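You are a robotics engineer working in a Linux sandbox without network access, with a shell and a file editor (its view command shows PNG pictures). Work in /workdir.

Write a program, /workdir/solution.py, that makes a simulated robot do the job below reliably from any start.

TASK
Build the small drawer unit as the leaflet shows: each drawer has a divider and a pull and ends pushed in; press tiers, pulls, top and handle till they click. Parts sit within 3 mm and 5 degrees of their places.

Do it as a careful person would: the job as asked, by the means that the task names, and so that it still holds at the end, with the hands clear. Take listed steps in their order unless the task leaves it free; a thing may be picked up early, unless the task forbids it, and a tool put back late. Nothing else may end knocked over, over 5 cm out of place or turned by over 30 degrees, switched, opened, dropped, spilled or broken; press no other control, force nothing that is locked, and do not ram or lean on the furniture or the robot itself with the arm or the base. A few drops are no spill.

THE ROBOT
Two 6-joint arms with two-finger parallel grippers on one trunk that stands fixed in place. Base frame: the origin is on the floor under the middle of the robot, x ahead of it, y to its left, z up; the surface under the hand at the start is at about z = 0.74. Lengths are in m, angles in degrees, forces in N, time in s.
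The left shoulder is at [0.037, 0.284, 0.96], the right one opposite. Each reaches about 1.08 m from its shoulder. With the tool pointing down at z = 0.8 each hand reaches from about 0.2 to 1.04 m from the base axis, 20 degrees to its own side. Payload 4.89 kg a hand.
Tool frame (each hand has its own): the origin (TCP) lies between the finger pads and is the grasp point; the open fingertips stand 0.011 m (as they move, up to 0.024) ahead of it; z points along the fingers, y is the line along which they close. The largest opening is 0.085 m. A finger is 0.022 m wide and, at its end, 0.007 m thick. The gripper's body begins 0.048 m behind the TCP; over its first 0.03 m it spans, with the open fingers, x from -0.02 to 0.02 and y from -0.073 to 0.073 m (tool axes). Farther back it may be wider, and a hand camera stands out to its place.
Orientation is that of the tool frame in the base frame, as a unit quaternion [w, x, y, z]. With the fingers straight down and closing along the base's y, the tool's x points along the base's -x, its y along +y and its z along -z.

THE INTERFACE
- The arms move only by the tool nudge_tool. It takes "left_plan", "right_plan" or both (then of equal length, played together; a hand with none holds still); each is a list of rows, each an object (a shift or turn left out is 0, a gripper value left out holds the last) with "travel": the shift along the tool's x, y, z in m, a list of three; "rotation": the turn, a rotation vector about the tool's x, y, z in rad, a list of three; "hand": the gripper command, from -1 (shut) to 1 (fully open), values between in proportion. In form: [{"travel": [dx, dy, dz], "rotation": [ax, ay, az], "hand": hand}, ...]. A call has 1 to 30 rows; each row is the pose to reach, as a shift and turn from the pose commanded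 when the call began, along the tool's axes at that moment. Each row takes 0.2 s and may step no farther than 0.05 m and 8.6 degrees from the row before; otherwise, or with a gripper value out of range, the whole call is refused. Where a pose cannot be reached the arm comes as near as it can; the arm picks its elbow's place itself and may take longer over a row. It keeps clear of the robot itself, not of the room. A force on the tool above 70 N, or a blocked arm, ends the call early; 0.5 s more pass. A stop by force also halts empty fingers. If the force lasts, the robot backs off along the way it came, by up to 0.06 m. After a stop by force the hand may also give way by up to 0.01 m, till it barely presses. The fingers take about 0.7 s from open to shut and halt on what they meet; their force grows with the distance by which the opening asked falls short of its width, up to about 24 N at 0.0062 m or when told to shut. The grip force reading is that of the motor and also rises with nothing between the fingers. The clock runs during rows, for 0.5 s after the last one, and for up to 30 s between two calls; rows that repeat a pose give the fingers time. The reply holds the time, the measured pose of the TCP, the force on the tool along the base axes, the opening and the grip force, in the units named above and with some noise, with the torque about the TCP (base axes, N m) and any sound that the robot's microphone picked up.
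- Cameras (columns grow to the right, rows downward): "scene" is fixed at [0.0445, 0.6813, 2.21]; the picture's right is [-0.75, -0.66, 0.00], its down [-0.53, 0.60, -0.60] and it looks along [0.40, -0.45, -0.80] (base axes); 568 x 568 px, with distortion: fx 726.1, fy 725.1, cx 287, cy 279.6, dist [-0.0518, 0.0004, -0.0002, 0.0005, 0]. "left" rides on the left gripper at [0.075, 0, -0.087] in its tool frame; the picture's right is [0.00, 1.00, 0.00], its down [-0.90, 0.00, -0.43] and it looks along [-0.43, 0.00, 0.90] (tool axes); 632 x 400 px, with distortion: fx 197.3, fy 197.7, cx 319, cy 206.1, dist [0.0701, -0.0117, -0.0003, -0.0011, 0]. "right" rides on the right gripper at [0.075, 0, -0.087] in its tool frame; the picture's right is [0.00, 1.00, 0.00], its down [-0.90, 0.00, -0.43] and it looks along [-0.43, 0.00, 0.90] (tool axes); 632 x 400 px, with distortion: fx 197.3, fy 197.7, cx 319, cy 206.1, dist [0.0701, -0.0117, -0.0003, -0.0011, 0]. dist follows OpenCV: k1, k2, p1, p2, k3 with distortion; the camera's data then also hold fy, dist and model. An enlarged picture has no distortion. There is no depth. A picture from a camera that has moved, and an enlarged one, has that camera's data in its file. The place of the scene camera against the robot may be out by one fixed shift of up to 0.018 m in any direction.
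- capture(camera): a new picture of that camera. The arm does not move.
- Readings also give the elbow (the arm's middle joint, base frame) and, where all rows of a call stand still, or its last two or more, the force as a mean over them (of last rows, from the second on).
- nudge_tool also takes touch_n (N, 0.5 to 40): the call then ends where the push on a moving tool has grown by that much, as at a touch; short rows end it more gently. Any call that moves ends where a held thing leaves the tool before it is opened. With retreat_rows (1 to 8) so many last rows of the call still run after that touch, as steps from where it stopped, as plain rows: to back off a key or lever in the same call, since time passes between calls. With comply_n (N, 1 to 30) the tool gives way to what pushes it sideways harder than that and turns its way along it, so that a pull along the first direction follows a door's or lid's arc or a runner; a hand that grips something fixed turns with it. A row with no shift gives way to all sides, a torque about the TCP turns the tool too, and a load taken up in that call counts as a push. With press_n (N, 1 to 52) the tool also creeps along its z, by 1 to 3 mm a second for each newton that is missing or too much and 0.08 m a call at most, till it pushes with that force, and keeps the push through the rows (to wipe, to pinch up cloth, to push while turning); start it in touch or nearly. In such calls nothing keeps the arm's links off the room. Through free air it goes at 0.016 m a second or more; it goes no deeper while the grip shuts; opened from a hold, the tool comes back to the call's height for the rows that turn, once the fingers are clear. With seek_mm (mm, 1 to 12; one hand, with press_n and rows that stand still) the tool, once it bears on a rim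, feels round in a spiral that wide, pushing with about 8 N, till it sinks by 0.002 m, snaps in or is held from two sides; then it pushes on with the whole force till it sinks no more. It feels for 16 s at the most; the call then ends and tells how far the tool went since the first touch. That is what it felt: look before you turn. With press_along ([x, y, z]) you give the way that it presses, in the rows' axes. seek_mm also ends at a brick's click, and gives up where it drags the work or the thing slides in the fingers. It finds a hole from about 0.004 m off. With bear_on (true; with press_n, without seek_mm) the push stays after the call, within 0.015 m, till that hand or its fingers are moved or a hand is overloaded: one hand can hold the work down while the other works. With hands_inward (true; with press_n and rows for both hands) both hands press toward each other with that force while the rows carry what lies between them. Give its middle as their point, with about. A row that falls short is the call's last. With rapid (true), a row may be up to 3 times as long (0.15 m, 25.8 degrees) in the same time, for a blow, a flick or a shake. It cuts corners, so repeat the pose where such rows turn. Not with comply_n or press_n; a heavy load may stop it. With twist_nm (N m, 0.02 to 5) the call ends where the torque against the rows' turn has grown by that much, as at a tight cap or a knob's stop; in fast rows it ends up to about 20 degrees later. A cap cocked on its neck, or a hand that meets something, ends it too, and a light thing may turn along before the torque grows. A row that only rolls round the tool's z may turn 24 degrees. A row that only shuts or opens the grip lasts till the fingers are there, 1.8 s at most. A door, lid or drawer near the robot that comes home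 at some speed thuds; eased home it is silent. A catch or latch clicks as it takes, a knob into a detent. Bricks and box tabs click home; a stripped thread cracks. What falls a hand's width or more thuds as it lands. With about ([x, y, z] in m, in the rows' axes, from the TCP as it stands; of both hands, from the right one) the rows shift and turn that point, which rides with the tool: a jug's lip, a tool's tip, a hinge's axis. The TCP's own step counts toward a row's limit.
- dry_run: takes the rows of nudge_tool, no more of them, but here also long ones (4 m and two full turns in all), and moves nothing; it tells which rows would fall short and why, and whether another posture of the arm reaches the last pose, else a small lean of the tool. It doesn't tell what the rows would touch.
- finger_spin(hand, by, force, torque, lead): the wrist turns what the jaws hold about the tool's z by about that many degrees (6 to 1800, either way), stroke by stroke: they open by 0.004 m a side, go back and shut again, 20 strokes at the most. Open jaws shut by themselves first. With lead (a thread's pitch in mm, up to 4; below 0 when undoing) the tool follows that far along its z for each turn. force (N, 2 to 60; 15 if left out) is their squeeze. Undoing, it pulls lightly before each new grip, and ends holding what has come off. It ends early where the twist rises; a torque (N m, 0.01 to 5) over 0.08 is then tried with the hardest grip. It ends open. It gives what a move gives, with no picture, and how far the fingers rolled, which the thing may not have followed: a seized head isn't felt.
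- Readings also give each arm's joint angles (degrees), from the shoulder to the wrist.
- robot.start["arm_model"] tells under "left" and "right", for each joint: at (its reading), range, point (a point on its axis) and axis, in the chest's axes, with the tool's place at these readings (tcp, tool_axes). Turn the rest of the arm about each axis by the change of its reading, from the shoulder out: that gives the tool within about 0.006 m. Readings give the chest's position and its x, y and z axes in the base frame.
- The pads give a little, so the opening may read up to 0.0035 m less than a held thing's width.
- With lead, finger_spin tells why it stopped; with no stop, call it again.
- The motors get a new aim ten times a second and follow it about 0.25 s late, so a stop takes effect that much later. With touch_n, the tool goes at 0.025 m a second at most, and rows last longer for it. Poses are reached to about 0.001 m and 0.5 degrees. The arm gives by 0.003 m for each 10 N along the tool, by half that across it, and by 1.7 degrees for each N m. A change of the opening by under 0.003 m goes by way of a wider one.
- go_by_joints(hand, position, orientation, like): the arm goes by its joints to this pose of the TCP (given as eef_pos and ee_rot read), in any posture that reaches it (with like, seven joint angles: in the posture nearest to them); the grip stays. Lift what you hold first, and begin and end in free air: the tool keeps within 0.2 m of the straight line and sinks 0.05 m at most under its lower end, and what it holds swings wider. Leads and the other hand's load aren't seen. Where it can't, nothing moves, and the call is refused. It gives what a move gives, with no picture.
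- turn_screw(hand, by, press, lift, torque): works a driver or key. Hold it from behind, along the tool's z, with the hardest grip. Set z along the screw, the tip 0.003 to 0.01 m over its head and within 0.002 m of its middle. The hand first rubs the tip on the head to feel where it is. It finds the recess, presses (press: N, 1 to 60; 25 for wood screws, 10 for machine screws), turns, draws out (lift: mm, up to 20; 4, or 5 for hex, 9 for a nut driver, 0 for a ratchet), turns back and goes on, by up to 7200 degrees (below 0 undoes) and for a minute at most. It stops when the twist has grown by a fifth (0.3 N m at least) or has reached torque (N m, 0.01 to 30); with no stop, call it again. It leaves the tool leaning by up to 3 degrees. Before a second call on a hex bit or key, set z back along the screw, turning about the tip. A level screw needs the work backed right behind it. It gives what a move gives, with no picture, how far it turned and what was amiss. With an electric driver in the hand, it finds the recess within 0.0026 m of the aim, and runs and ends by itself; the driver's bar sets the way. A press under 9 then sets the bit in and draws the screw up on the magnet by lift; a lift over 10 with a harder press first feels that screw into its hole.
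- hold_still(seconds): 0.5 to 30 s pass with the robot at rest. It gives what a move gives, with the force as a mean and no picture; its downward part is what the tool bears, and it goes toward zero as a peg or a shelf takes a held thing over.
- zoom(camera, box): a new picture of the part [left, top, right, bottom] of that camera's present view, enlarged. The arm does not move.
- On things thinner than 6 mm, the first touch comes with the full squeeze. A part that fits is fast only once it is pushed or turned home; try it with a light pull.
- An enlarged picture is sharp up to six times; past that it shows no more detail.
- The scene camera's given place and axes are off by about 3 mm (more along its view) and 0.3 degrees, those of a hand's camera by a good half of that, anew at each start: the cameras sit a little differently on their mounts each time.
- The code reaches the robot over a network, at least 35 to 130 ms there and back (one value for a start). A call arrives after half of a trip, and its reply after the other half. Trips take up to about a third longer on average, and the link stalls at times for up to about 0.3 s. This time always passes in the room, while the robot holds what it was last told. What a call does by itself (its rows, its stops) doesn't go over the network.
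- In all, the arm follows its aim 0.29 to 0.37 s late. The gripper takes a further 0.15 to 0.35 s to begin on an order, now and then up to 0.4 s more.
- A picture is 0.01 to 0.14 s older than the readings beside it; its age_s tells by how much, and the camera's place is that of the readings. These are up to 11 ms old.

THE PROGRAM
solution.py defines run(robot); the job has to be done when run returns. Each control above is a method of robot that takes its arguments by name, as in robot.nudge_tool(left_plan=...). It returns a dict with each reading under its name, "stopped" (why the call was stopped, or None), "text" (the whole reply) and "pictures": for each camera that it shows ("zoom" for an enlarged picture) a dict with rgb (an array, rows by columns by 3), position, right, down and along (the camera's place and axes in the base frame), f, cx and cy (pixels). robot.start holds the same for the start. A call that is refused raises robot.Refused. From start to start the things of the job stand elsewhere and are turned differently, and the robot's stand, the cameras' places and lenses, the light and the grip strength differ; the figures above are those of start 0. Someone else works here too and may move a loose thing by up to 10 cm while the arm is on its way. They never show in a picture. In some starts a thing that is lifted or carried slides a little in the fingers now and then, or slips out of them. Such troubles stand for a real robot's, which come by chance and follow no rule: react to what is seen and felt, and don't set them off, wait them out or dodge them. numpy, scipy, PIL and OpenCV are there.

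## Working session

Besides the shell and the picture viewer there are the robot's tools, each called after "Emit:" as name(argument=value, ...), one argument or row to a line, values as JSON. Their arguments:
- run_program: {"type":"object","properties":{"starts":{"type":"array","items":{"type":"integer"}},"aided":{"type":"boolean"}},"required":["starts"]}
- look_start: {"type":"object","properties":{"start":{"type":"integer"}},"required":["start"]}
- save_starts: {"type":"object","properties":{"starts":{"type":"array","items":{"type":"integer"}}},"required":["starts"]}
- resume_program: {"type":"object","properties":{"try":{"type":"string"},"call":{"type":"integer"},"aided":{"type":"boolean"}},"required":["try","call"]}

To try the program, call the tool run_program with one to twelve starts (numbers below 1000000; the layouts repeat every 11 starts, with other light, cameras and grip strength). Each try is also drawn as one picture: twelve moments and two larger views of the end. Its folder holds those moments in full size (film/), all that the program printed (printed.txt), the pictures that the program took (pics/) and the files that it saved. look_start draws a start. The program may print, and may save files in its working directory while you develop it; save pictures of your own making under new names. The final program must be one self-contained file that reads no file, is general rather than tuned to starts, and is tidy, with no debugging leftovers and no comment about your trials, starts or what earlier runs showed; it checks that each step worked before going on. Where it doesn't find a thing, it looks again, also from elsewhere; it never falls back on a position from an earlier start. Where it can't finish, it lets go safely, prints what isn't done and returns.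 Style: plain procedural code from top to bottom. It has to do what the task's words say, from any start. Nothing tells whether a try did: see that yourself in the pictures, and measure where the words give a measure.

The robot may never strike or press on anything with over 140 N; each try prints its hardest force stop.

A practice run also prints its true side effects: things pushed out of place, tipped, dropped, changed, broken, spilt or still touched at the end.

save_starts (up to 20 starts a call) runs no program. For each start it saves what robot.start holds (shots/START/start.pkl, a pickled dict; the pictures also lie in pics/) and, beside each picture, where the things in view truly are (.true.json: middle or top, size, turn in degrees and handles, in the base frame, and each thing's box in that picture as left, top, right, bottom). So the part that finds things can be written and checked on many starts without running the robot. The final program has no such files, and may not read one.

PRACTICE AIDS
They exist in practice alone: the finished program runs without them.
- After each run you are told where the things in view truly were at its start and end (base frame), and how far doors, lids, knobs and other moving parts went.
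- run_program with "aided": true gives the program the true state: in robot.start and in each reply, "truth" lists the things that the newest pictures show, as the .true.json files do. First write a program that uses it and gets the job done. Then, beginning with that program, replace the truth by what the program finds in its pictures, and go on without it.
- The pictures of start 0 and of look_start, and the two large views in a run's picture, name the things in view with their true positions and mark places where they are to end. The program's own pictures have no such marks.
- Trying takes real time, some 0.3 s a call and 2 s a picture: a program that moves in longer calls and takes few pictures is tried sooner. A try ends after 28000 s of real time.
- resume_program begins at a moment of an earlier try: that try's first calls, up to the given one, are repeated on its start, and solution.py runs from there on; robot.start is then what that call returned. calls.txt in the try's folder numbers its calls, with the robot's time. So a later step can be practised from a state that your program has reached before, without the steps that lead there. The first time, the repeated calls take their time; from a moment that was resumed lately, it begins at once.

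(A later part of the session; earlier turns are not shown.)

```bash
cd /workdir && cat dev/p3_move.py
```

```text
# ------------------------------------------------------------ keeping clear

@functools.lru_cache(maxsize=None)
def gripper_skin(millimetres):
    """Points on the gripper at an opening, and the extra room that each of them needs."""
    boxes = gripper_boxes(millimetres * MM)
    is_tip = np.isin(np.arange(len(boxes)), (0, 1, 2, 5, 6, 7))
    tips, rest = box_skin(boxes[is_tip], 0.006), box_skin(boxes[~is_tip], 0.016)
    return np.vstack([tips, rest]), np.r_[np.zeros(len(tips)), np.full(len(rest), 0.005)]


def gap_to_parts(points, parts, within=0.03):
    gaps = np.full(len(points), within)
    for part in parts:
        local = carry(inverse(part["pose"]), points)
        near = ((local > part["shape"]["low"] - within) & (local < part["shape"]["high"] + within)).all(1)
        if near.any():
            gaps[near] = np.minimum(gaps[near], box_distance(local[near], part["shape"]["boxes"]))
    return gaps


def gap_to_room(points):
    """The distance from what stands on the table and is no part."""
    heights = points[:, 2] - world["table"]
    levels = np.clip(heights / MAP_STEP, 0, world["room"].shape[2] - 1).astype(int)
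    return np.hypot(map_value(world["room"], points, levels), np.maximum(0, heights - MAP_HEIGHT)) - 0.008


def arm_balls(hand, tool):
    """The arm and its hand as balls: their middles and radii."""
    joints = posture(hand, tool)[2]
    links = [np.linspace(a, b, count) for a, b, count in zip(joints, joints[1:], (8, 3, 3, 3))]
    radii = np.r_[[0.05] * 8, [0.06] * 6, [0.045] * 3, 0.075, 0.035, 0.04]
    return np.vstack(links + [carry(tool, [(0, 0, -0.07), (0, 0, -0.005), (0.082, 0, -0.106)])]), radii


def clearance(tool, opening, parts, load=None):
    """How near the hand, its wrist and its load come to the table, the room and the given parts."""
    points, extra = gripper_skin(round(opening / MM))
    if load is not None:
        points = np.vstack([points, carry(load["grip"], load["shape"]["skin"])])
        extra = np.r_[extra, np.zeros(len(points) - len(extra))]
    points = carry(tool, points)
    gaps = np.minimum(np.minimum(points[:, 2] - world["table"], gap_to_room(points)), gap_to_parts(points, parts))
    wrist = carry(tool, [(0, 0, -0.16), (0, 0, -0.2), (0, 0, -0.25)])
    return min((gaps - extra).min(), gap_to_room(wrist).min() - 0.05, gap_to_parts(wrist, parts, 0.1).min() - 0.05)


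def gap_between_arms(hand, tool, other_tool):
    balls = []
    for each, frame in ((hand, tool), (OTHER[hand], other_tool)):
        middles, radii = arm_balls(each, frame)
        load = world["held"][each]
        if load is not None:
            skin = carry(frame @ load["grip"], load["shape"]["skin"][::7])
            middles, radii = np.vstack([middles, skin]), np.r_[radii, np.full(len(skin), 0.01)]
        balls.append((middles, radii))
    (first, first_radii), (second, second_radii) = balls
    return (np.linalg.norm(first[:, None] - second, axis=2) - first_radii[:, None] - second_radii).min()


def strain(hand, tool):
    """A cost that rises toward the arm's limits, and is endless beyond them."""
    spare, roll, _ = posture(hand, tool)
    cost = np.maximum(0, 0.04 - spare) / 0.02 + np.maximum(0, np.abs(roll) - 100) / 100
    return np.where((spare < LEAST_SPARE) | (spare > 0.5) | (np.abs(roll) > 165), np.inf, cost)


# ------------------------------------------------------------------ routes

def lean_and_yaw(tool):
    """A tool's turn as a lean, a rotation vector that is level, after a yaw."""
    axis = np.cross(-UP, tool[:3, 2])
    lean = axis / (np.linalg.norm(axis) + 1e-12) * np.arccos(np.clip(-tool[2, 2], -1, 1))
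    return lean, yaw_of(Rotation.from_rotvec(-lean).as_matrix() @ tool[:3, :3] @ DOWN)


def swing(hand, start, goal):
    """Rows along a straight line, with the wrist rolling the way that keeps it inside its range."""
    (start_lean, start_yaw), (goal_lean, goal_yaw) = lean_and_yaw(start), lean_and_yaw(goal)
    options = []
    for yaw in wrapped(goal_yaw - start_yaw) + np.array([0, -360, 360]):
        angle = np.hypot(yaw, np.degrees(np.linalg.norm(goal_lean - start_lean)))
        count = int(max(np.ceil(apart(start, goal)[0] / 0.04), np.ceil(angle / 7.5), 1))
        path = [pose(start[:3, 3] + share * (goal[:3, 3] - start[:3, 3]),
                     Rotation.from_rotvec(start_lean + share * (goal_lean - start_lean)).as_matrix()
                     @ tool_axes(start_yaw + share * yaw)) for share in np.arange(1, count + 1) / count]
        options.append((np.abs(np.diff([posture(hand, tool)[1] for tool in [start] + path])).max() > 180, abs(yaw), path))
        if not options[-1][0]:
            break
    return min(options, key=lambda option: option[:2])[2]


def within_reach(hand, tool):
    out = np.r_[tool[:2, 3] - world["arms"][hand]["base"][:2], 0]
    return shifted(tool, out / np.linalg.norm(out) * min(0, 1.1 * (posture(hand, tool)[0] - 0.9 * LEAST_SPARE)))


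def route(hand, goal, opening):
    """The lowest path up, across and down to the goal that keeps clear of everything, or None."""
    start, load = world["aim"][hand], world["held"][hand]
    parts = others_than(load)
    needs = [min(0.012, clearance(end, opening, parts, load) - 0.002) for end in (start, goal)]
    lowest = min(start[2, 3], goal[2, 3])
    for height in (lowest, *(max(start[2, 3], goal[2, 3]) + np.array([0, 0.025, 0.05, 0.08, 0.12, 0.17, 0.23]))):
        tops = [within_reach(hand, shifted(end, max(0, height - end[2, 3]) * UP)) for end in (start, goal)]
        legs = [straight(start, tops[0]), [within_reach(hand, tool) for tool in swing(hand, *tops)], straight(tops[1], goal)]
        path, last = [], start
        for tool in sum(legs, []):
            if apart(last, tool)[0] > 0.2 * MM or apart(last, tool)[1] > 0.05:
                path += straight(last, tool, 0.048, 8.3)
                last = tool
        checks = [start] + path
        checks = checks[1:] + [between(a, b, 0.5) for a, b in zip(checks, checks[1:])]
        if all(clearance(tool, opening, parts, load) >= min(
                need + 0.3 * np.linalg.norm((tool - end)[:2, 3]) + 0.002 * max(0, apart(tool, end)[1] - 2)
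                for need, end in zip(needs + [0.012], (start, goal, tool))) for tool in checks):
            return path[:-1] + [between(([start] + path)[-2], goal, 0.8), goal] if path else [goal]
    return None


def resting_tool(hand):
    return pose((0.6, 0.4 * SIDE[hand], world["table"] + 0.32), tool_axes(0))


def travel(hand, goal, opening=None):
    """Takes a hand to a pose in free air; the other hand gives way first if it has to."""
    other = OTHER[hand]
    path = route(hand, goal, max(opening_of(hand), opening or 0))
    if path is None:
        raise RuntimeError("no free way for the %s hand" % hand)
    if min(gap_between_arms(hand, tool, world["aim"][other]) for tool in path) < 0.03:
        retreat = route(other, resting_tool(other), opening_of(other))
        if retreat is None or play({other: retreat}):
            raise RuntimeError("the %s hand could not give way" % other)
    stopped = play({hand: path}, opening)
    if stopped:
        raise RuntimeError("the %s hand was stopped on its way: %s" % (hand, stopped))


def viewpoint(hand, parts, earlier=()):
    """The cost and the pose of a hand whose camera sees the parts well, unlike in earlier pictures, or None."""
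    point = np.mean([centre_of(part) for part in parts], axis=0)
    other = OTHER[hand]
    lens = {"hand": hand, "f": 200.0, "cx": 316, "cy": 200, "rgb": np.zeros((400, 632))}
    options = []
    for distance, tilt, yaw in itertools.product((0.31, 0.36, 0.42), (25, 0, -15, 45) if earlier else (25, 0), range(0, 360, 30)):
        tool = viewing_pose(point, yaw, tilt, distance)
        if (np.isinf(strain(hand, tool)) or gap_between_arms(hand, tool, world["aim"][other]) < 0.05
                or clearance(tool, opening_of(hand), others_than()) < 0.015):
            continue
        view = dict(lens, tools={hand: tool, other: tool_at(other)})
        shares = [len(edge_samples([part], np.eye(4), view, 4)[0]) * 4 / len(part["shape"]["points"]) for part in parts]
        shift, angle = apart(world["aim"][hand], tool)
        sameness = sum(np.exp(6 * (camera_of(view)[:3, 2] @ camera_of(picture)[:3, 2] - 1)) for picture in earlier)
        options.append((0.3 * shift + 0.001 * angle + 0.2 * strain(hand, tool) - 0.004 * tilt * (not earlier) + 2 * distance
                        - 0.3 * np.log(np.array(shares) + 0.02).mean() + sameness, tool))
    return min(options, key=lambda option: option[0], default=None)


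def watch(hand, parts):
    best = viewpoint(hand, parts)
    if best:
        travel(hand, best[1])


# ------------------------------------------------------------------ grasps

def pinch_sites(kind):
    """Where fingertips may close on an upright part: their middle in mm, the axis they close along, the width, a cost."""
    sites = {
        "tier": [((side * 47.5, y, 18), 0, 3, abs(y) / 30) for side in (-1, 1) for y in (4, -16, 24)]
        + [((x, 63.5, 18), 1, 3, 0.3 + abs(x) / 30) for x in (0, -20, 20)],
        "drawer": [((x, -61.8, 7), 1, 2.4, abs(x) / 30) for x in (0, -24, 24)]
        + [((x, 61.8, 10), 1, 2.4, 1 + abs(x) / 30) for x in (0, -20, 20)]
        + [((side * 43.8, y, 10), 0, 2.4, abs(y) / 30) for side in (-1, 1) for y in (-10, -30, 34)],
        "pull": [((0, 0, 3), 1, 24, 0), ((0, -9.5, 3), 0, 13.3, 2), ((0, 7, 3), 0, 31.8, 1)],
        "divider": [((x, 0, 14), 1, 2.9, abs(x) / 15) for x in (0, -12, 12, -22, 22)],
        "tray": [((x, side * 63.5, 5), 1, 3, abs(x) / 30) for side in (-1, 1) for x in (0, -20, 20)]
        + [((side * 47.5, y, 5), 0, 3, abs(y) / 40) for side in (-1, 1) for y in (-22, 22)],
        "handle": [((0, 0, 19), 0, 71.4, 0)] + [((x, 0, 27), 1, 10.6, 3 + abs(x) / 15) for x in (0, -12, 12)]}
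    return sites[kind]


def rescue_sites(kind):
    """Where a fallen part may be pinched, from whatever side: the middle in mm, the axis, the width."""
    sites = {
        "tier": [((side * 47.5, y, z), 0, 3) for side in (-1, 1) for y in (-25, 0, 25) for z in (22, 32)]
        + [((x, 63.5, 26), 1, 3) for x in (-22, 0, 22)] + [((x, -48, 1.5), 2, 3) for x in (-20, 20)],
        "drawer": [((side * 43.8, y, 18), 0, 2.4) for side in (-1, 1) for y in (-35, -10, 36)]
        + [((x, side * 61.8, 14), 1, 2.4) for side in (-1, 1) for x in (-22, 0, 22)],
        "pull": [((0, 7, 9), 0, 31.8), ((0, -5, 9), 0, 13.5), ((0, 0, 9), 1, 24), ((0, -3, 9), 2, 17.8)],
        "divider": [((x, 0, 15), 2, 30) for x in (-30, -20, 20, 30)] + [((x, 0, 15), 1, 2.9) for x in (-28, 0, 28)],
        "tray": [((x, side * 63.5, 8), 1, 3) for side in (-1, 1) for x in (-22, 0, 22)]
        + [((side * 47.5, y, 8), 0, 3) for side in (-1, 1) for y in (-25, 25)],
        "handle": [((0, 0, 28), 0, 71.4), ((0, 0, 36), 1, 10.6), ((0, 0, 36), 2, 9.3)]}
    return sites[kind]


def make_grasps(kind, trials):
    """Of the trials, each the fingertips' middle, the tool's axes, a width and a cost, those at which the open fingers fit."""
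    grasps = []
    for tip, axes, width, cost in trials:
        opening = min(FULL_OPENING, (width + 11) * MM)
        tool = pose(tip * MM - axes[:, 2] * tip_ahead(width * MM), axes)
        points, extra = gripper_skin(round(opening / MM))
        if (box_distance(carry(tool, points), SHAPES[kind]["boxes"]) - extra / 2).min() > 0.0012:
            grasps.append({"tool": tool, "width": width * MM, "opening": opening, "cost": cost})
    return grasps


@functools.lru_cache(maxsize=None)
def grasps_of(kind):
    """The tool poses, in the part's frame, at which an upright part is taken."""
    return make_grasps(kind, [(point + 9 * abs(np.sin(np.radians(tilt))) * UP, tool_axes(yaw + 90 * (axis == 0), tilt), width, cost)
                              for point, axis, width, cost in pinch_sites(kind) for yaw in (0, 180) for tilt in range(-60, 61, 5)])


@functools.lru_cache(maxsize=None)
def rescue_grasps_of(kind):
    trials = []
    for (point, axis, width), side, angle in itertools.product(rescue_sites(kind), (-1, 1), range(0, 360, 15)):
        across = side * np.eye(3)[axis]
        along = turn(across, angle) @ np.roll(across, 1)
        axes = np.c_[np.cross(across, along), across, along]
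        trials += [(point + depth * along, axes, width, 2 - depth / 3) for depth in (-1.5, 2, 5)]
    return make_grasps(kind, trials)


def lifted(part, place, tool):
    """The tool drawn up along its pads, till its fingertips are over the part at that place and over all loose parts."""
    top = max(carry(place, part["shape"]["corners"])[:, 2].max() + 0.012, world["table"] + 0.068)
    way = UP - tool[2, 1] * tool[:3, 1]
    return shifted(tool, way / max(way[2], 0.3) * max(0.02, top - carry(tool, gripper_skin(20)[0])[:, 2].min()))


def fingers_fit(part, place, grasp, parts):
    """Whether the open hand gets down to its grasp on a part at that place, and up again."""
    tool = place @ grasp["tool"]
    top = lifted(part, place, tool)
    return all(clearance(between(tool, top, share), grasp["opening"], parts + [dict(part, pose=place)] * (share > 0)) > 0.0016
               for share in (0, 0.3, 0.6, 1))


def ways_to_pick(part, rescue):
    """The hands that may take a part, their grasps, and what each pair costs. Setbacks shuffle the costs a little."""
    if holder_of(part):
        return [holder_of(part)], [dict(part["grasp"], tool=inverse(part["grip"]))], np.zeros((1, 1))
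    grasps = grasps_of(part["kind"]) + (rescue_grasps_of(part["kind"]) if rescue else [])
    grasps = [grasp for grasp in grasps if lean_of(part["pose"] @ grasp["tool"]) < 62]
    picks = part["pose"] @ np.reshape([grasp["tool"] for grasp in grasps], (-1, 4, 4))
    costs = np.array([np.array([grasp["cost"] for grasp in grasps]) + lean_of(picks) / 20 + 2 * np.maximum(0, -SIDE[hand] * picks[:, 1, 3])
                      + np.maximum(strain(hand, picks), strain(hand, shifted(picks, 0.07 * UP))) for hand in HANDS])
    return HANDS, grasps, costs + world["rng"].random(costs.shape) * max(0, world["setbacks"] - 1)


def plan_move(part, places, steepest=62, on_the_way=np.eye(4), extra=0.0, rescue=False):
    """The best hand, grasp and place for taking a part to one of the places, or None."""
    hands, grasps, pick_costs = ways_to_pick(part, rescue)
    tools = np.reshape([grasp["tool"] for grasp in grasps], (-1, 4, 4))
    picks, puts = part["pose"] @ tools, np.array(places)[:, None] @ tools
    hovers = (np.array(places) @ on_the_way)[:, None] @ tools
    swings = np.arccos(np.clip(((picks[..., :3, :3] * puts[..., :3, :3]).sum((-1, -2)) - 1) / 2, -1, 1))
    leans = np.where(lean_of(puts) < steepest + 12 * bool(holder_of(part)), lean_of(puts), np.inf)
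    costs = np.array([cost + np.reshape(extra, (-1, 1)) + swings / 7 + leans / 30
                      + np.maximum(strain(hand, puts), strain(hand, shifted(hovers, 0.06 * UP)))
                      for hand, cost in zip(hands, pick_costs)])
    parts, can_pick, tests = others_than(part), {}, 0
    for index in np.argsort(costs, axis=None):
        h, p, g = np.unravel_index(index, costs.shape)
        if np.isinf(costs[h, p, g]) or tests > 600:
            break
        if g not in can_pick:
            can_pick[g] = holder_of(part) or fingers_fit(part, part["pose"], grasps[g], parts)
        if can_pick[g]:
            tests += 1
            if all(fingers_fit(part, place, grasps[g], parts) for place in (places[p], places[p] @ on_the_way)):
                return {"hand": hands[h], "grasp": grasps[g], "place": places[p], "cost": costs[h, p, g]}
    return None


def hands_fit(part, first, second, gap=0.007):
    """Whether one hand can come to its grasp on a part, and leave it again, while the other one holds its own."""
    for still, moving in ((first, second), (second, first)):
        points, boxes = gripper_skin(round(moving["opening"] / MM))[0], gripper_boxes(still["opening"])
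        for back in (0, 0.015, 0.04, 0.08):
            skin = carry(moving["tool"] @ pose(-back * UP), points)
            if (box_distance(carry(inverse(still["tool"]), skin), boxes).min() < gap
                    or back and box_distance(skin, part["shape"]["boxes"]).min() < 0.0016):
                return False
    return True


def meeting_place(part, giver, first, second):
    """A pose of the part in the air at which both hands, each from its own side, have their grasps on it, or None."""
    places = np.tile(np.eye(4), (20000, 1, 1))
    places[:, :3, :3] = Rotation.random(len(places), 0).as_matrix()
    middles = world["rng"].uniform((0.68, -0.2, world["table"] + 0.12), (0.9, 0.2, world["table"] + 0.34), (len(places), 3))
    places[:, :3, 3] = middles - places[:, :3, :3] @ part["shape"]["middle"]
    costs = 6 * middles[:, 2] + 30 * np.maximum(0, 0.12 - table_margin(middles))
    for hand, grasp in ((giver, first), (OTHER[giver], second)):
        tools = places @ grasp["tool"]
        costs += strain(hand, tools) + strain(hand, tools @ pose(-0.15 * UP)) + (lean_of(tools) / 45) ** 2
        costs[(lean_of(tools) > 72) | (SIDE[hand] * tools[:, 1, 2] > -0.3)] = np.inf
    for index in np.argsort(costs)[:40]:
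        load = dict(part, grip=inverse(first["tool"]))
        if np.isfinite(costs[index]) and all(clearance(places[index] @ grasp["tool"], grasp["opening"], others_than(part), held) > 0.02
                                             for grasp, held in ((first, load), (second, None))):
            return places[index]
    return None


def plan_handover(part):
    """A way to pick a part up as it lies and to pass it to the other hand, which takes it by its top, or None."""
    hands, grasps, costs = ways_to_pick(part, True)
    seconds = [grasp for grasp in grasps_of(part["kind"]) if round(lean_of(grasp["tool"])) in (0, 15, 30, 45)]
    seconds.sort(key=lambda grasp: grasp["cost"] + lean_of(grasp["tool"]) / 12)
    tests = 0
    for index in np.argsort(costs, axis=None):
        h, g = np.unravel_index(index, costs.shape)
        if np.isinf(costs[h, g]) or tests > 40:
            break
        if holder_of(part) or fingers_fit(part, part["pose"], grasps[g], others_than(part)):
            tests += 1
            for second in seconds:
                if -0.8 < second["tool"][:3, 2] @ grasps[g]["tool"][:3, 2] < 0.6 and hands_fit(part, grasps[g], second):
                    place = meeting_place(part, hands[h], grasps[g], second)
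                    if place is not None:
                        return {"hand": hands[h], "grasp": grasps[g], "place": place, "second": second}
    return None
```

```bash
cd /workdir && cat dev/p4_find.py dev/p5_job.py
```

```text
# -------------------------------------------------------------- the survey

# Stops of both hands: x, the left and the right y, height, yaw and tilt.
SURVEYS = (
    [(0.775, 0.36, -0.16, 0.28, 0, 0), (0.895, 0.36, -0.16, 0.28, 0, 15),
     (0.895, 0.1, -0.42, 0.28, 0, 15), (0.775, 0.1, -0.42, 0.28, 0, 0)],
    [(0.72, 0.05, -0.52, 0.27, -30, 0), (0.88, 0.2, -0.52, 0.27, 0, 20),
     (0.86, 0.24, -0.29, 0.27, -60, 0), (0.72, 0.24, -0.29, 0.27, 60, 0)])
CLOSE_VIEWS = [(0.76, 0.2, -0.26, 0.16, -115, 0), (0.78, 0.2, -0.26, 0.17, 0, 10), (0.76, 0.22, -0.28, 0.16, 115, 0)]


def list_parts():
    for colour in ("grey", "yellow", "purple"):
        new_part(colour + " tier", "tier", colour)
    new_part("top tray", "tray", "white")
    for kind, colour in (("drawer", "white"), ("pull", "teal")):
        for number in (1, 2, 3):
            new_part("%s %d" % (kind, number), kind, colour)
    rack = new_part("rack", "rack", "wood")
    for slot in range(3):
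        mount(new_part("divider %d" % (slot + 1), "divider", "grey"), rack, pose((0, 0.035 * slot, 0.006)))
    new_part("handle", "handle", "grey")


def overview(stops):
    """Both hands take a picture at each stop."""
    pictures = []
    for x, left_y, right_y, height, yaw, tilt in stops:
        paths = {hand: swing(hand, world["aim"][hand], pose((x, y, world["table"] + height), tool_axes(yaw * SIDE[hand], tilt)))
                 for hand, y in zip(HANDS, (left_y, right_y))}
        if play({hand: path + path[-1:] for hand, path in paths.items()}):
            raise RuntimeError("the hands were stopped during the survey")
        for hand in HANDS:
            lens = world["lens"][hand]
            pictures.append(snap(hand, (lens["cx"] - 190, 0, lens["cx"] + 190, 240)))
    return pictures


def find(part, pictures):
    """Looks for an upright part, with all that rests on it."""
    rack, last = named("rack"), part["last"]
    if part["placed"]:
        top = max((copy for copy in with_riders(part, np.eye(4)) if copy["kind"] in ("tier", "drawer", "tray")),
                  key=lambda copy: copy["pose"][2, 3])
        tops = proposals(top, pictures, world["table"] + top["pose"][2, 3], (last[:3, 3], 0.15), 8)
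        poses = [min((place @ pose(axes=turn(UP, yaw)) @ inverse(top["pose"]) for yaw in (0, 180)),
                     key=lambda each: apart(last, each)[1]) for place in tops]
    elif part["kind"] == "handle" and rack["pose"] is not None:
        holes = rack["pose"] @ pose((0, 0.107, 0.007))
        poses = [holes] + proposals(part, pictures, world["table"] + 0.016, (holes[:3, 3], 0.06), 8)
    else:
        poses = proposals(part, pictures, world["table"], ((0.9, 0.0), 1.0), 12)
    place, quality = best_pose(part, pictures, poses)
    if quality > 0.2:
        put(part, place)


def confirm(part, pictures):
    """Checks that a part, and what lies loose on it, is about where it was; if not, it is lost."""
    place, quality = best_pose(part, pictures, [part["pose"]])
    if quality < 0.2:
        return lose(part)
    put(part, place)
    if part["base"] is not None:
        part["seat"] = inverse(part["base"]["pose"]) @ place


# ------------------------------------------------------------- fallen parts

def silhouette(picture, frame, boxes):
    mask = np.zeros(picture["rgb"].shape[:2], np.uint8)
    corners = boxes[:, [(x, y, z) for x in (0, 1) for y in (2, 3) for z in (4, 5)]]
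    for spots in np.clip(8 * pixels(picture, carry(frame, corners)), -1e6, 1e6).astype(np.int32):
        cv2.fillConvexPoly(mask, cv2.convexHull(spots), 1, shift=3)
    return mask > 0


def evidence(picture, part):
    """A picture at half its size that holds 1 where only the part explains a colour, -1 where it isn't, 0 where it may hide."""
    values = 2 * colour_mask(picture, part["colour"]) - 1
    for frame, boxes, _, colour in covers_in(picture, [part]):
        covered = silhouette(picture, frame, boxes + 0.002 * np.tile((-1, 1), 3))
        alike = colour == part["colour"] or {colour, part["colour"]} in ({"white", "grey"}, {"wood", "yellow"})
        values[covered] = 0 if alike else np.maximum(values[covered], 0)
    return {"hand": picture["hand"], "tools": picture["tools"], "rgb": cv2.pyrDown(values),
            "f": picture["f"] / 2, "cx": picture["cx"] / 2, "cy": picture["cy"] / 2}


def likely_spots(part, views):
    """Points over the table at which all views show the part's colour, the likeliest first."""
    heights, levels = np.arange(0.003, 0.2, 0.01), []
    for height in heights:
        ground = table_grid(MAP_STEP, height)
        total, count = 0, 0
        for view in views:
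            spots = pixels(view, ground)
            total, count = total + in_frame(view, spots) * sample(view["rgb"], spots), count + in_frame(view, spots)
        free = (world["margin"] > 0) * np.where(gap_to_room(ground.reshape(-1, 3)) > -0.006, 1, 0.1).reshape(count.shape)
        levels.append(free * np.maximum(0, total / (count + 1)) ** 2)
    size = np.linalg.norm(part["shape"]["high"] - part["shape"]["low"])
    field = ndimage.gaussian_filter(np.dstack(levels), (size / 6 / MAP_STEP, size / 6 / MAP_STEP, 0.6))
    found = []
    while len(found) < 3 and field.max() > 0.01:
        i, j, k = np.unravel_index(field.argmax(), field.shape)
        found.append(table_grid(MAP_STEP, heights[k])[i, j])
        field[np.linalg.norm((ground - found[-1])[..., :2], axis=2) < size / 2 + 0.02] = 0
    return found


def match_outlines(part, views, spot):
    """Poses near the spot, in any turn, at which the part's outline covers its colour best, the best first."""
    shape, rng = part["shape"], world["rng"]

    def tried(axes, middle):
        place = pose(middle - axes @ shape["middle"], axes)
        place = shifted(place, max(0, world["table"] - carry(place, shape["boxes"].reshape(-1, 3, 2).mean(2))[:, 2].min()) * UP)
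        return sum(view["rgb"][silhouette(view, place, shape["boxes"])].sum() / view["f"] ** 2 for view in views), place

    def improved(best, shift, swing, count):
        for scale in np.geomspace(1, 0.25, count):
            step = scale * rng.standard_normal(6) * (rng.random(6) < 0.6)
            best = max(best, tried(Rotation.from_rotvec(np.radians(swing) * step[3:]).as_matrix() @ best[1][:3, :3],
                                   carry(best[1], shape["middle"]) + shift * step[:3]), key=lambda each: each[0])
        return best

    turns = [turn(UP, yaw) @ turn(axis, angle) for yaw in range(0, 360, 20)
             for axis, angle in (((1, 0, 0), 0), ((1, 0, 0), 90), ((1, 0, 0), 180), ((1, 0, 0), 270), ((0, 1, 0), 90))]
    found = [tried(axes, spot) for axes in turns + list(Rotation.random(200, 0).as_matrix())]
    for keep, shift, swing, count in ((40, 0.008, 14, 40), (10, 0.004, 8, 150)):
        found = [improved(each, shift, swing, count) for each in sorted(found, key=lambda each: -each[0])[:keep]]
    return [place for _, place in sorted(found, key=lambda each: -each[0])]


def fit_freely(part, pictures, poses):
    """Of the poses and their half turns, each fitted in every way, the one that suits the pictures best, and its quality."""
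    def fitted(place, shift, swing, rough):
        result = fit([dict(part, pose=place)], pictures, pose(carry(place, part["shape"]["middle"])), [shift] * 3 + [swing] * 3, rough)
        return result["move"] @ place, result["quality"]

    def half_turns(place):
        return [place] + [spun(place, carry(place, part["shape"]["middle"]), axis, 180) for axis in place[:3, :3].T]

    swing = 5 if part["kind"] == "pull" else 2.5
    ranked = sorted((fitted(each, 3, swing, True) for place in poses[:6] for each in half_turns(place)), key=lambda each: -each[1])
    best = max((fitted(place, 1.5, swing / 2, False) for place, _ in ranked[:4]), key=lambda each: each[1])
    return max((fitted(place, 1.5, swing / 2, False) for place in half_turns(best[0])), key=lambda each: each[1])


def hunt(part, pictures):
    """Looks closely, from several sides, wherever a missing part's colour shows; the part may lie in any way."""
    far_views = [evidence(picture, part) for picture in pictures]
    for spot in likely_spots(part, far_views):
        marker, close = dict(part, pose=pose(spot - part["shape"]["middle"])), []
        for _ in range(4):
            options = [(viewpoint(hand, [marker], close), hand) for hand in HANDS]
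            if any(view for view, _ in options):
                (_, tool), hand = min((option for option in options if option[0]), key=lambda option: option[0][0])
                travel(hand, tool)
                close.append(look(hand, [marker], 0.045))
        views = [evidence(picture, part) for picture in close]
        spot = min(likely_spots(part, views + far_views) or [spot], key=lambda each: np.linalg.norm(each - spot))
        place, quality = fit_freely(part, close, match_outlines(part, views, spot))
        if quality > 0.25:
            part["astray"] = True
            return put(part, place)


def survey():
    """Finds out where every part is, looking from more places if one is missing. Returns the pictures."""
    pictures = overview(SURVEYS[0])
    if not world["tint"]:
        learn_table_tint(pictures)
        outline_table(pictures)
    for part in mounted_on(None):
        if part["pose"] is not None and not holder_of(part):
            confirm(part, pictures)
    for stops in ([], SURVEYS[1]):
        missing = [part for part in mounted_on(None) if part["pose"] is None and not part["astray"]]
        pictures += overview(stops) if missing else []
        for part in missing:
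            find(part, pictures)
    for part in mounted_on(None):
        if part["placed"] and part["pose"] is None:
            put(part, part["last"])
    for part in others_than():
        if part["base"] is not None and not part["placed"]:
            confirm(part, pictures)
    return pictures
# ------------------------------------------------------- picking and putting

def refit_in_hand(hand, pictures):
    """Finds how the held part really sits in the fingers: it may slide and turn along the pads, but hardly across them."""
    part, tool, pads = world["held"][hand], tool_at(hand), pose(0.014 * UP)
    slide = unscrew(inverse(pads) @ part["grip"] @ part["grasp"]["tool"] @ pads) * (1, 0, 1, 0, 1, 0)
    part["pose"] = tool @ pads @ screw(slide) @ inverse(part["grasp"]["tool"] @ pads)
    sag = 0.25 if part["kind"] == "divider" else 1
    result = fit([part], pictures, tool @ pads, (1.2, 0.3 * sag, 1.2, sag, 2.5, 0.7 * sag))
    for shift, swing in ((5, 10), (10, 20)):
        if result["edges"] < 0.55:
            wider = fit([part], pictures, tool @ pads, (shift, 0.4 * sag, shift, 2 * sag, swing, 1.5 * sag))
            result = wider if wider["edges"] > result["edges"] + 0.02 else result
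    if not is_sound(result):
        raise RuntimeError("the %s is not seen in the fingers" % part["name"])
    part["pose"] = result["move"] @ part["pose"]
    part["grip"] = inverse(tool) @ part["pose"]


def check_front(hand, pictures):
    """Makes sure, before it goes in, that the held part's front is where it was thought to be."""
    part = world["held"][hand]
    about = pose(axes=turn(UP, 180))
    same, other = (fit([dict(part, pose=place)], pictures, place, (0.6, 0.6, 0.6, 0.3, 0.3, 0.3))["quality"]
                   for place in (part["pose"], part["pose"] @ about))
    if other > 1.04 * same:
        part.update(pose=part["pose"] @ about, grip=part["grip"] @ about,
                    grasp=dict(part["grasp"], tool=about @ part["grasp"]["tool"]))
        raise RuntimeError("the %s faces the other way" % part["name"])


def guide(hand, places, step=0.003, **options):
    """Takes the held part through the places."""
    path = [world["aim"][hand]]
    for place in places:
        path += straight(path[-1], place @ inverse(world["held"][hand]["grip"]), step, 700 * step)
    return play({hand: path[1:]}, **options)


def fingers_hold(hand, grasp):
    return max(0.0007, grasp["width"] - 0.0045) < opening_of(hand) < grasp["width"] + 0.003


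def close_on(hand, part, grasp):
    set_fingers(hand, 0)
    if not fingers_hold(hand, grasp):
        set_fingers(hand, grasp["opening"])
        raise RuntimeError("the fingers did not close on the %s" % part["name"])
    part.update(base=None, astray=False, grip=inverse(grasp["tool"]), grasp=grasp)
    world["held"] = {each: part if each == hand else None for each in HANDS}


def pick_up(part, plan):
    """Takes a part and lifts it. For one that lies flat, the fingertips first feel for what it lies on."""
    hand, grasp, thought = plan["hand"], plan["grasp"], part["pose"]
    travel(hand, lifted(part, thought, thought @ grasp["tool"]), grasp["opening"])
    if not follow(part, [look(hand, [part], 0.02)]):
        raise RuntimeError("the %s is not where it was" % part["name"])
    distance, angle = apart(thought, part["pose"])
    if distance > 0.006 or angle > 5:
        raise RuntimeError("the %s has been moved" % part["name"])
    tool, heights = part["pose"] @ grasp["tool"], carry(part["pose"], part["shape"]["corners"])[:, 2]
    top, flat = lifted(part, part["pose"], tool), bool(np.ptp(heights) < 0.009)
    path = straight(world["aim"][hand], top) + straight(top, tool, 0.005) + straight(tool, shifted(tool, -0.007 * UP), 0.001) * flat
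    if play({hand: path}, touch_n=3 if flat else 5):
        if not flat or apart(tool_at(hand), tool)[0] > 0.008:
            raise RuntimeError("the fingers met something on their way to the %s" % part["name"])
        go(hand, shifted(world["aim"][hand], 1.2 * MM * UP))
    if flat:
        tool = world["aim"][hand]
        grasp = dict(grasp, tool=inverse(part["pose"]) @ tool)
    close_on(hand, part, grasp)
    clear = shifted(tool, UP * 0.016)
    above = within_reach(hand, shifted(tool, UP * max(0.045, world["table"] + 0.066 - heights.min())))
    if play({hand: straight(tool, clear, 0.004) + straight(clear, above, 0.02)}):
        raise RuntimeError("the %s could not be lifted" % part["name"])


def let_go(hand):
    part = world["held"][hand]
    if np.linalg.norm(force_on(hand)) > 2.5:
        go(hand, tool_at(hand), 0.004)
    world["held"][hand] = None
    set_fingers(hand, max(part["grasp"]["opening"], min(FULL_OPENING, opening_of(hand) + 0.008)))
    if go(hand, within_reach(hand, lifted(part, part["pose"], world["aim"][hand])), 0.01):
        raise RuntimeError("the hand could not draw back from the %s" % part["name"])


def hand_over(part, plan):
    """Passes a part from one hand to the other in the air."""
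    giver, second = plan["hand"], plan["second"]
    taker = OTHER[giver]
    if not holder_of(part):
        pick_up(part, plan)
    first, offer = part["grasp"], plan["place"] @ inverse(part["grip"])
    travel(giver, offer)
    travel(taker, plan["place"] @ second["tool"] @ pose(-0.15 * UP), second["opening"])
    if apart(world["aim"][giver], offer)[0] > 0.01 or go(taker, world["aim"][taker] @ pose(0.08 * UP), 0.02):
        raise RuntimeError("the hands could not meet")
    refit_in_hand(giver, [look(hand, [part]) for hand in HANDS])
    tool = part["pose"] @ second["tool"]
    near = tool @ pose(-0.05 * UP)
    if (not hands_fit(part, dict(first, tool=inverse(part["grip"])), second, 0.003)
            or play({taker: straight(world["aim"][taker], near, 0.01) + straight(near, tool, 0.004)}, touch_n=4)):
        go(taker, tool @ pose(-0.15 * UP), 0.02)
        raise RuntimeError("the other hand does not get at the %s" % part["name"])
    close_on(taker, part, second)
    set_fingers(giver, first["opening"])
    if any(go(hand, world["aim"][hand] @ pose(-0.1 * UP), 0.01) for hand in (giver, taker)):
        raise RuntimeError("the hands could not part")


def set_down(part, plan):
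    """Takes a part to its place on the table."""
    hand, place = plan["hand"], plan["place"]
    if not holder_of(part):
        pick_up(part, plan)
    travel(hand, shifted(place, 0.066 * UP) @ inverse(part["grip"]))
    refit_in_hand(hand, [look(hand, [part])])
    guide(hand, [shifted(place, 0.062 * UP)], 0.01)
    guide(hand, [shifted(place, -0.004 * UP)], 0.004, touch_n=3)
    if abs(part["pose"][2, 3] - place[2, 3]) > 0.006:
        raise RuntimeError("the %s met something above the table" % part["name"])
    let_go(hand)
    part["pose"] = place
    if not follow(part, [look(hand, [part])]):
        raise RuntimeError("the %s does not stand where it was put" % part["name"])


# ------------------------------------------------------------ making room

def outline(shape, place, border=0.0):
    return cv2.convexHull(carry(place, widened(shape, border))[:, :2].astype(np.float32))


def overlap(first, second):
    return cv2.intersectConvexConvex(first, second)[0] > 1e-7


def site_outline(site):
    """The unit's ground, with the room in front that the first drawer needs."""
    return cv2.convexHull(carry(site, [(x, y, 0) for x in (-0.07, 0.07) for y in (-0.125, 0.077)])[:, :2].astype(np.float32))


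def free_places(part):
    """Places on the table, off the building site, where the part may stand, by how little they cost."""
    site = named("grey tier")["pose"] if named("grey tier")["placed"] else world.get("site")
    keep_out = [] if site is None else [site_outline(site)]
    shape, taken = part["shape"], [outline(other["shape"], other["pose"]) for other in others_than(part)]
    grid = table_grid(0.015, 0).reshape(-1, 3)
    reach = np.min([np.linalg.norm(grid[:, :2] - world["arms"][hand]["base"][:2], axis=1) for hand in HANDS], axis=0)
    half = (shape["high"] - shape["low"])[:2].min() / 2
    good = (table_margin(grid) > half + 0.025) & (gap_to_room(grid + 0.01 * UP) > half + 0.01) & (reach < 1.04)
    good &= gap_to_parts(grid + 0.002 * UP, others_than(part), 0.1) > half + 0.012
    options = []
    for point, radius in zip(grid[good], reach[good]):
        for yaw in range(0, 360, 30):
            place = upright(*point, yaw)
            corners = carry(place, shape["corners"])
            rim = outline(shape, place, 0.014)
            if (table_margin(corners).min() > 0.02 and gap_to_room(corners).min() > 0.012
                    and not any(overlap(rim, other) for other in taken + keep_out)):
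                crowding = sum(overlap(outline(shape, place, border), other) for border in (0.025, 0.04) for other in taken + keep_out)
                options.append((25 * max(0, radius - 0.84) + 3 * np.linalg.norm(point - part["pose"][:3, 3]) + 0.25 * crowding
                                + 20 * max(0, 0.06 - table_margin(corners).min())
                                + abs(wrapped(yaw - yaw_of(part["pose"]))) / 300, place))
    return sorted(options, key=lambda option: option[0])


def plan_parking(part, then=lambda moved: True):
    """A move that stands a part on a free place on the table, one at which then(part) holds, or None."""
    options = free_places(part) if part["kind"] in STEADY else []
    for _ in range(12):
        best = options[:400]
        plan = best and plan_move(part, [place for _, place in best], extra=[2 * cost for cost, _ in best], rescue=part["astray"])
        if not plan:
            options = options[400:]
        elif then(dict(part, pose=plan["place"], astray=False)):
            return plan
        else:
            options = [(cost, place) for cost, place in options
                       if apart(place, plan["place"])[0] > 0.04 or apart(place, plan["place"])[1] > 45]
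    return None


def lay_down(hand):
    """Lowers what a hand holds, however it hangs, onto a free place if one is in reach, and lets go."""
    part, tool = world["held"][hand], world["aim"][hand]
    hanging = centre_of(part)[2] - carry(part["pose"], part["shape"]["corners"])[:, 2].min()
    for _, place in free_places(dict(part, shape=SHAPES["tray"])) + free_places(part):
        over = shifted(tool, place[:3, 3] + (hanging + 0.07) * UP - centre_of(part))
        if (np.isfinite(strain(hand, over) + strain(hand, shifted(over, -0.07 * UP)))
                and clearance(over, opening_of(hand), others_than(part), part) > 0.008):
            travel(hand, over)
            break
    go(hand, shifted(world["aim"][hand], (world["table"] + hanging - centre_of(part)[2] - 0.02) * UP), 0.005, touch_n=3)
    part["astray"] = True
    let_go(hand)
    lose(part)


def in_the_way(site):
    return [part for part in others_than(named("grey tier"), *world["held"].values())
            if not part["placed"] and part["kind"] in STEADY and part["base"] is None
            and overlap(outline(part["shape"], part["pose"]), site_outline(site))]


def choose_site():
    """Where to build: near both arms, away from the table's edge, with few parts in the way."""
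    rack, options = named("rack"), []
    for x in np.arange(0.66, 0.851, 0.01):
        for y in np.arange(-0.12, 0.121, 0.01):
            site = upright(x, y, world["table"], -90)
            corners = carry(site, SHAPES["tier"]["corners"])
            far = max(np.linalg.norm(site[:2, 3] - world["arms"][hand]["base"][:2]) for hand in HANDS)
            margin = table_margin(corners).min()
            if (margin > 0.03 and far < 0.89 and gap_to_room(corners).min() > 0.02
                    and (rack["pose"] is None or not overlap(outline(rack["shape"], rack["pose"], 0.02), site_outline(site)))):
                options.append((len(in_the_way(site)) + 20 * max(0, far - 0.81) + 20 * max(0, 0.08 - margin), site))
    if not options:
        raise RuntimeError("there is no room to build")
    return min(options, key=lambda option: option[0])[1]
```

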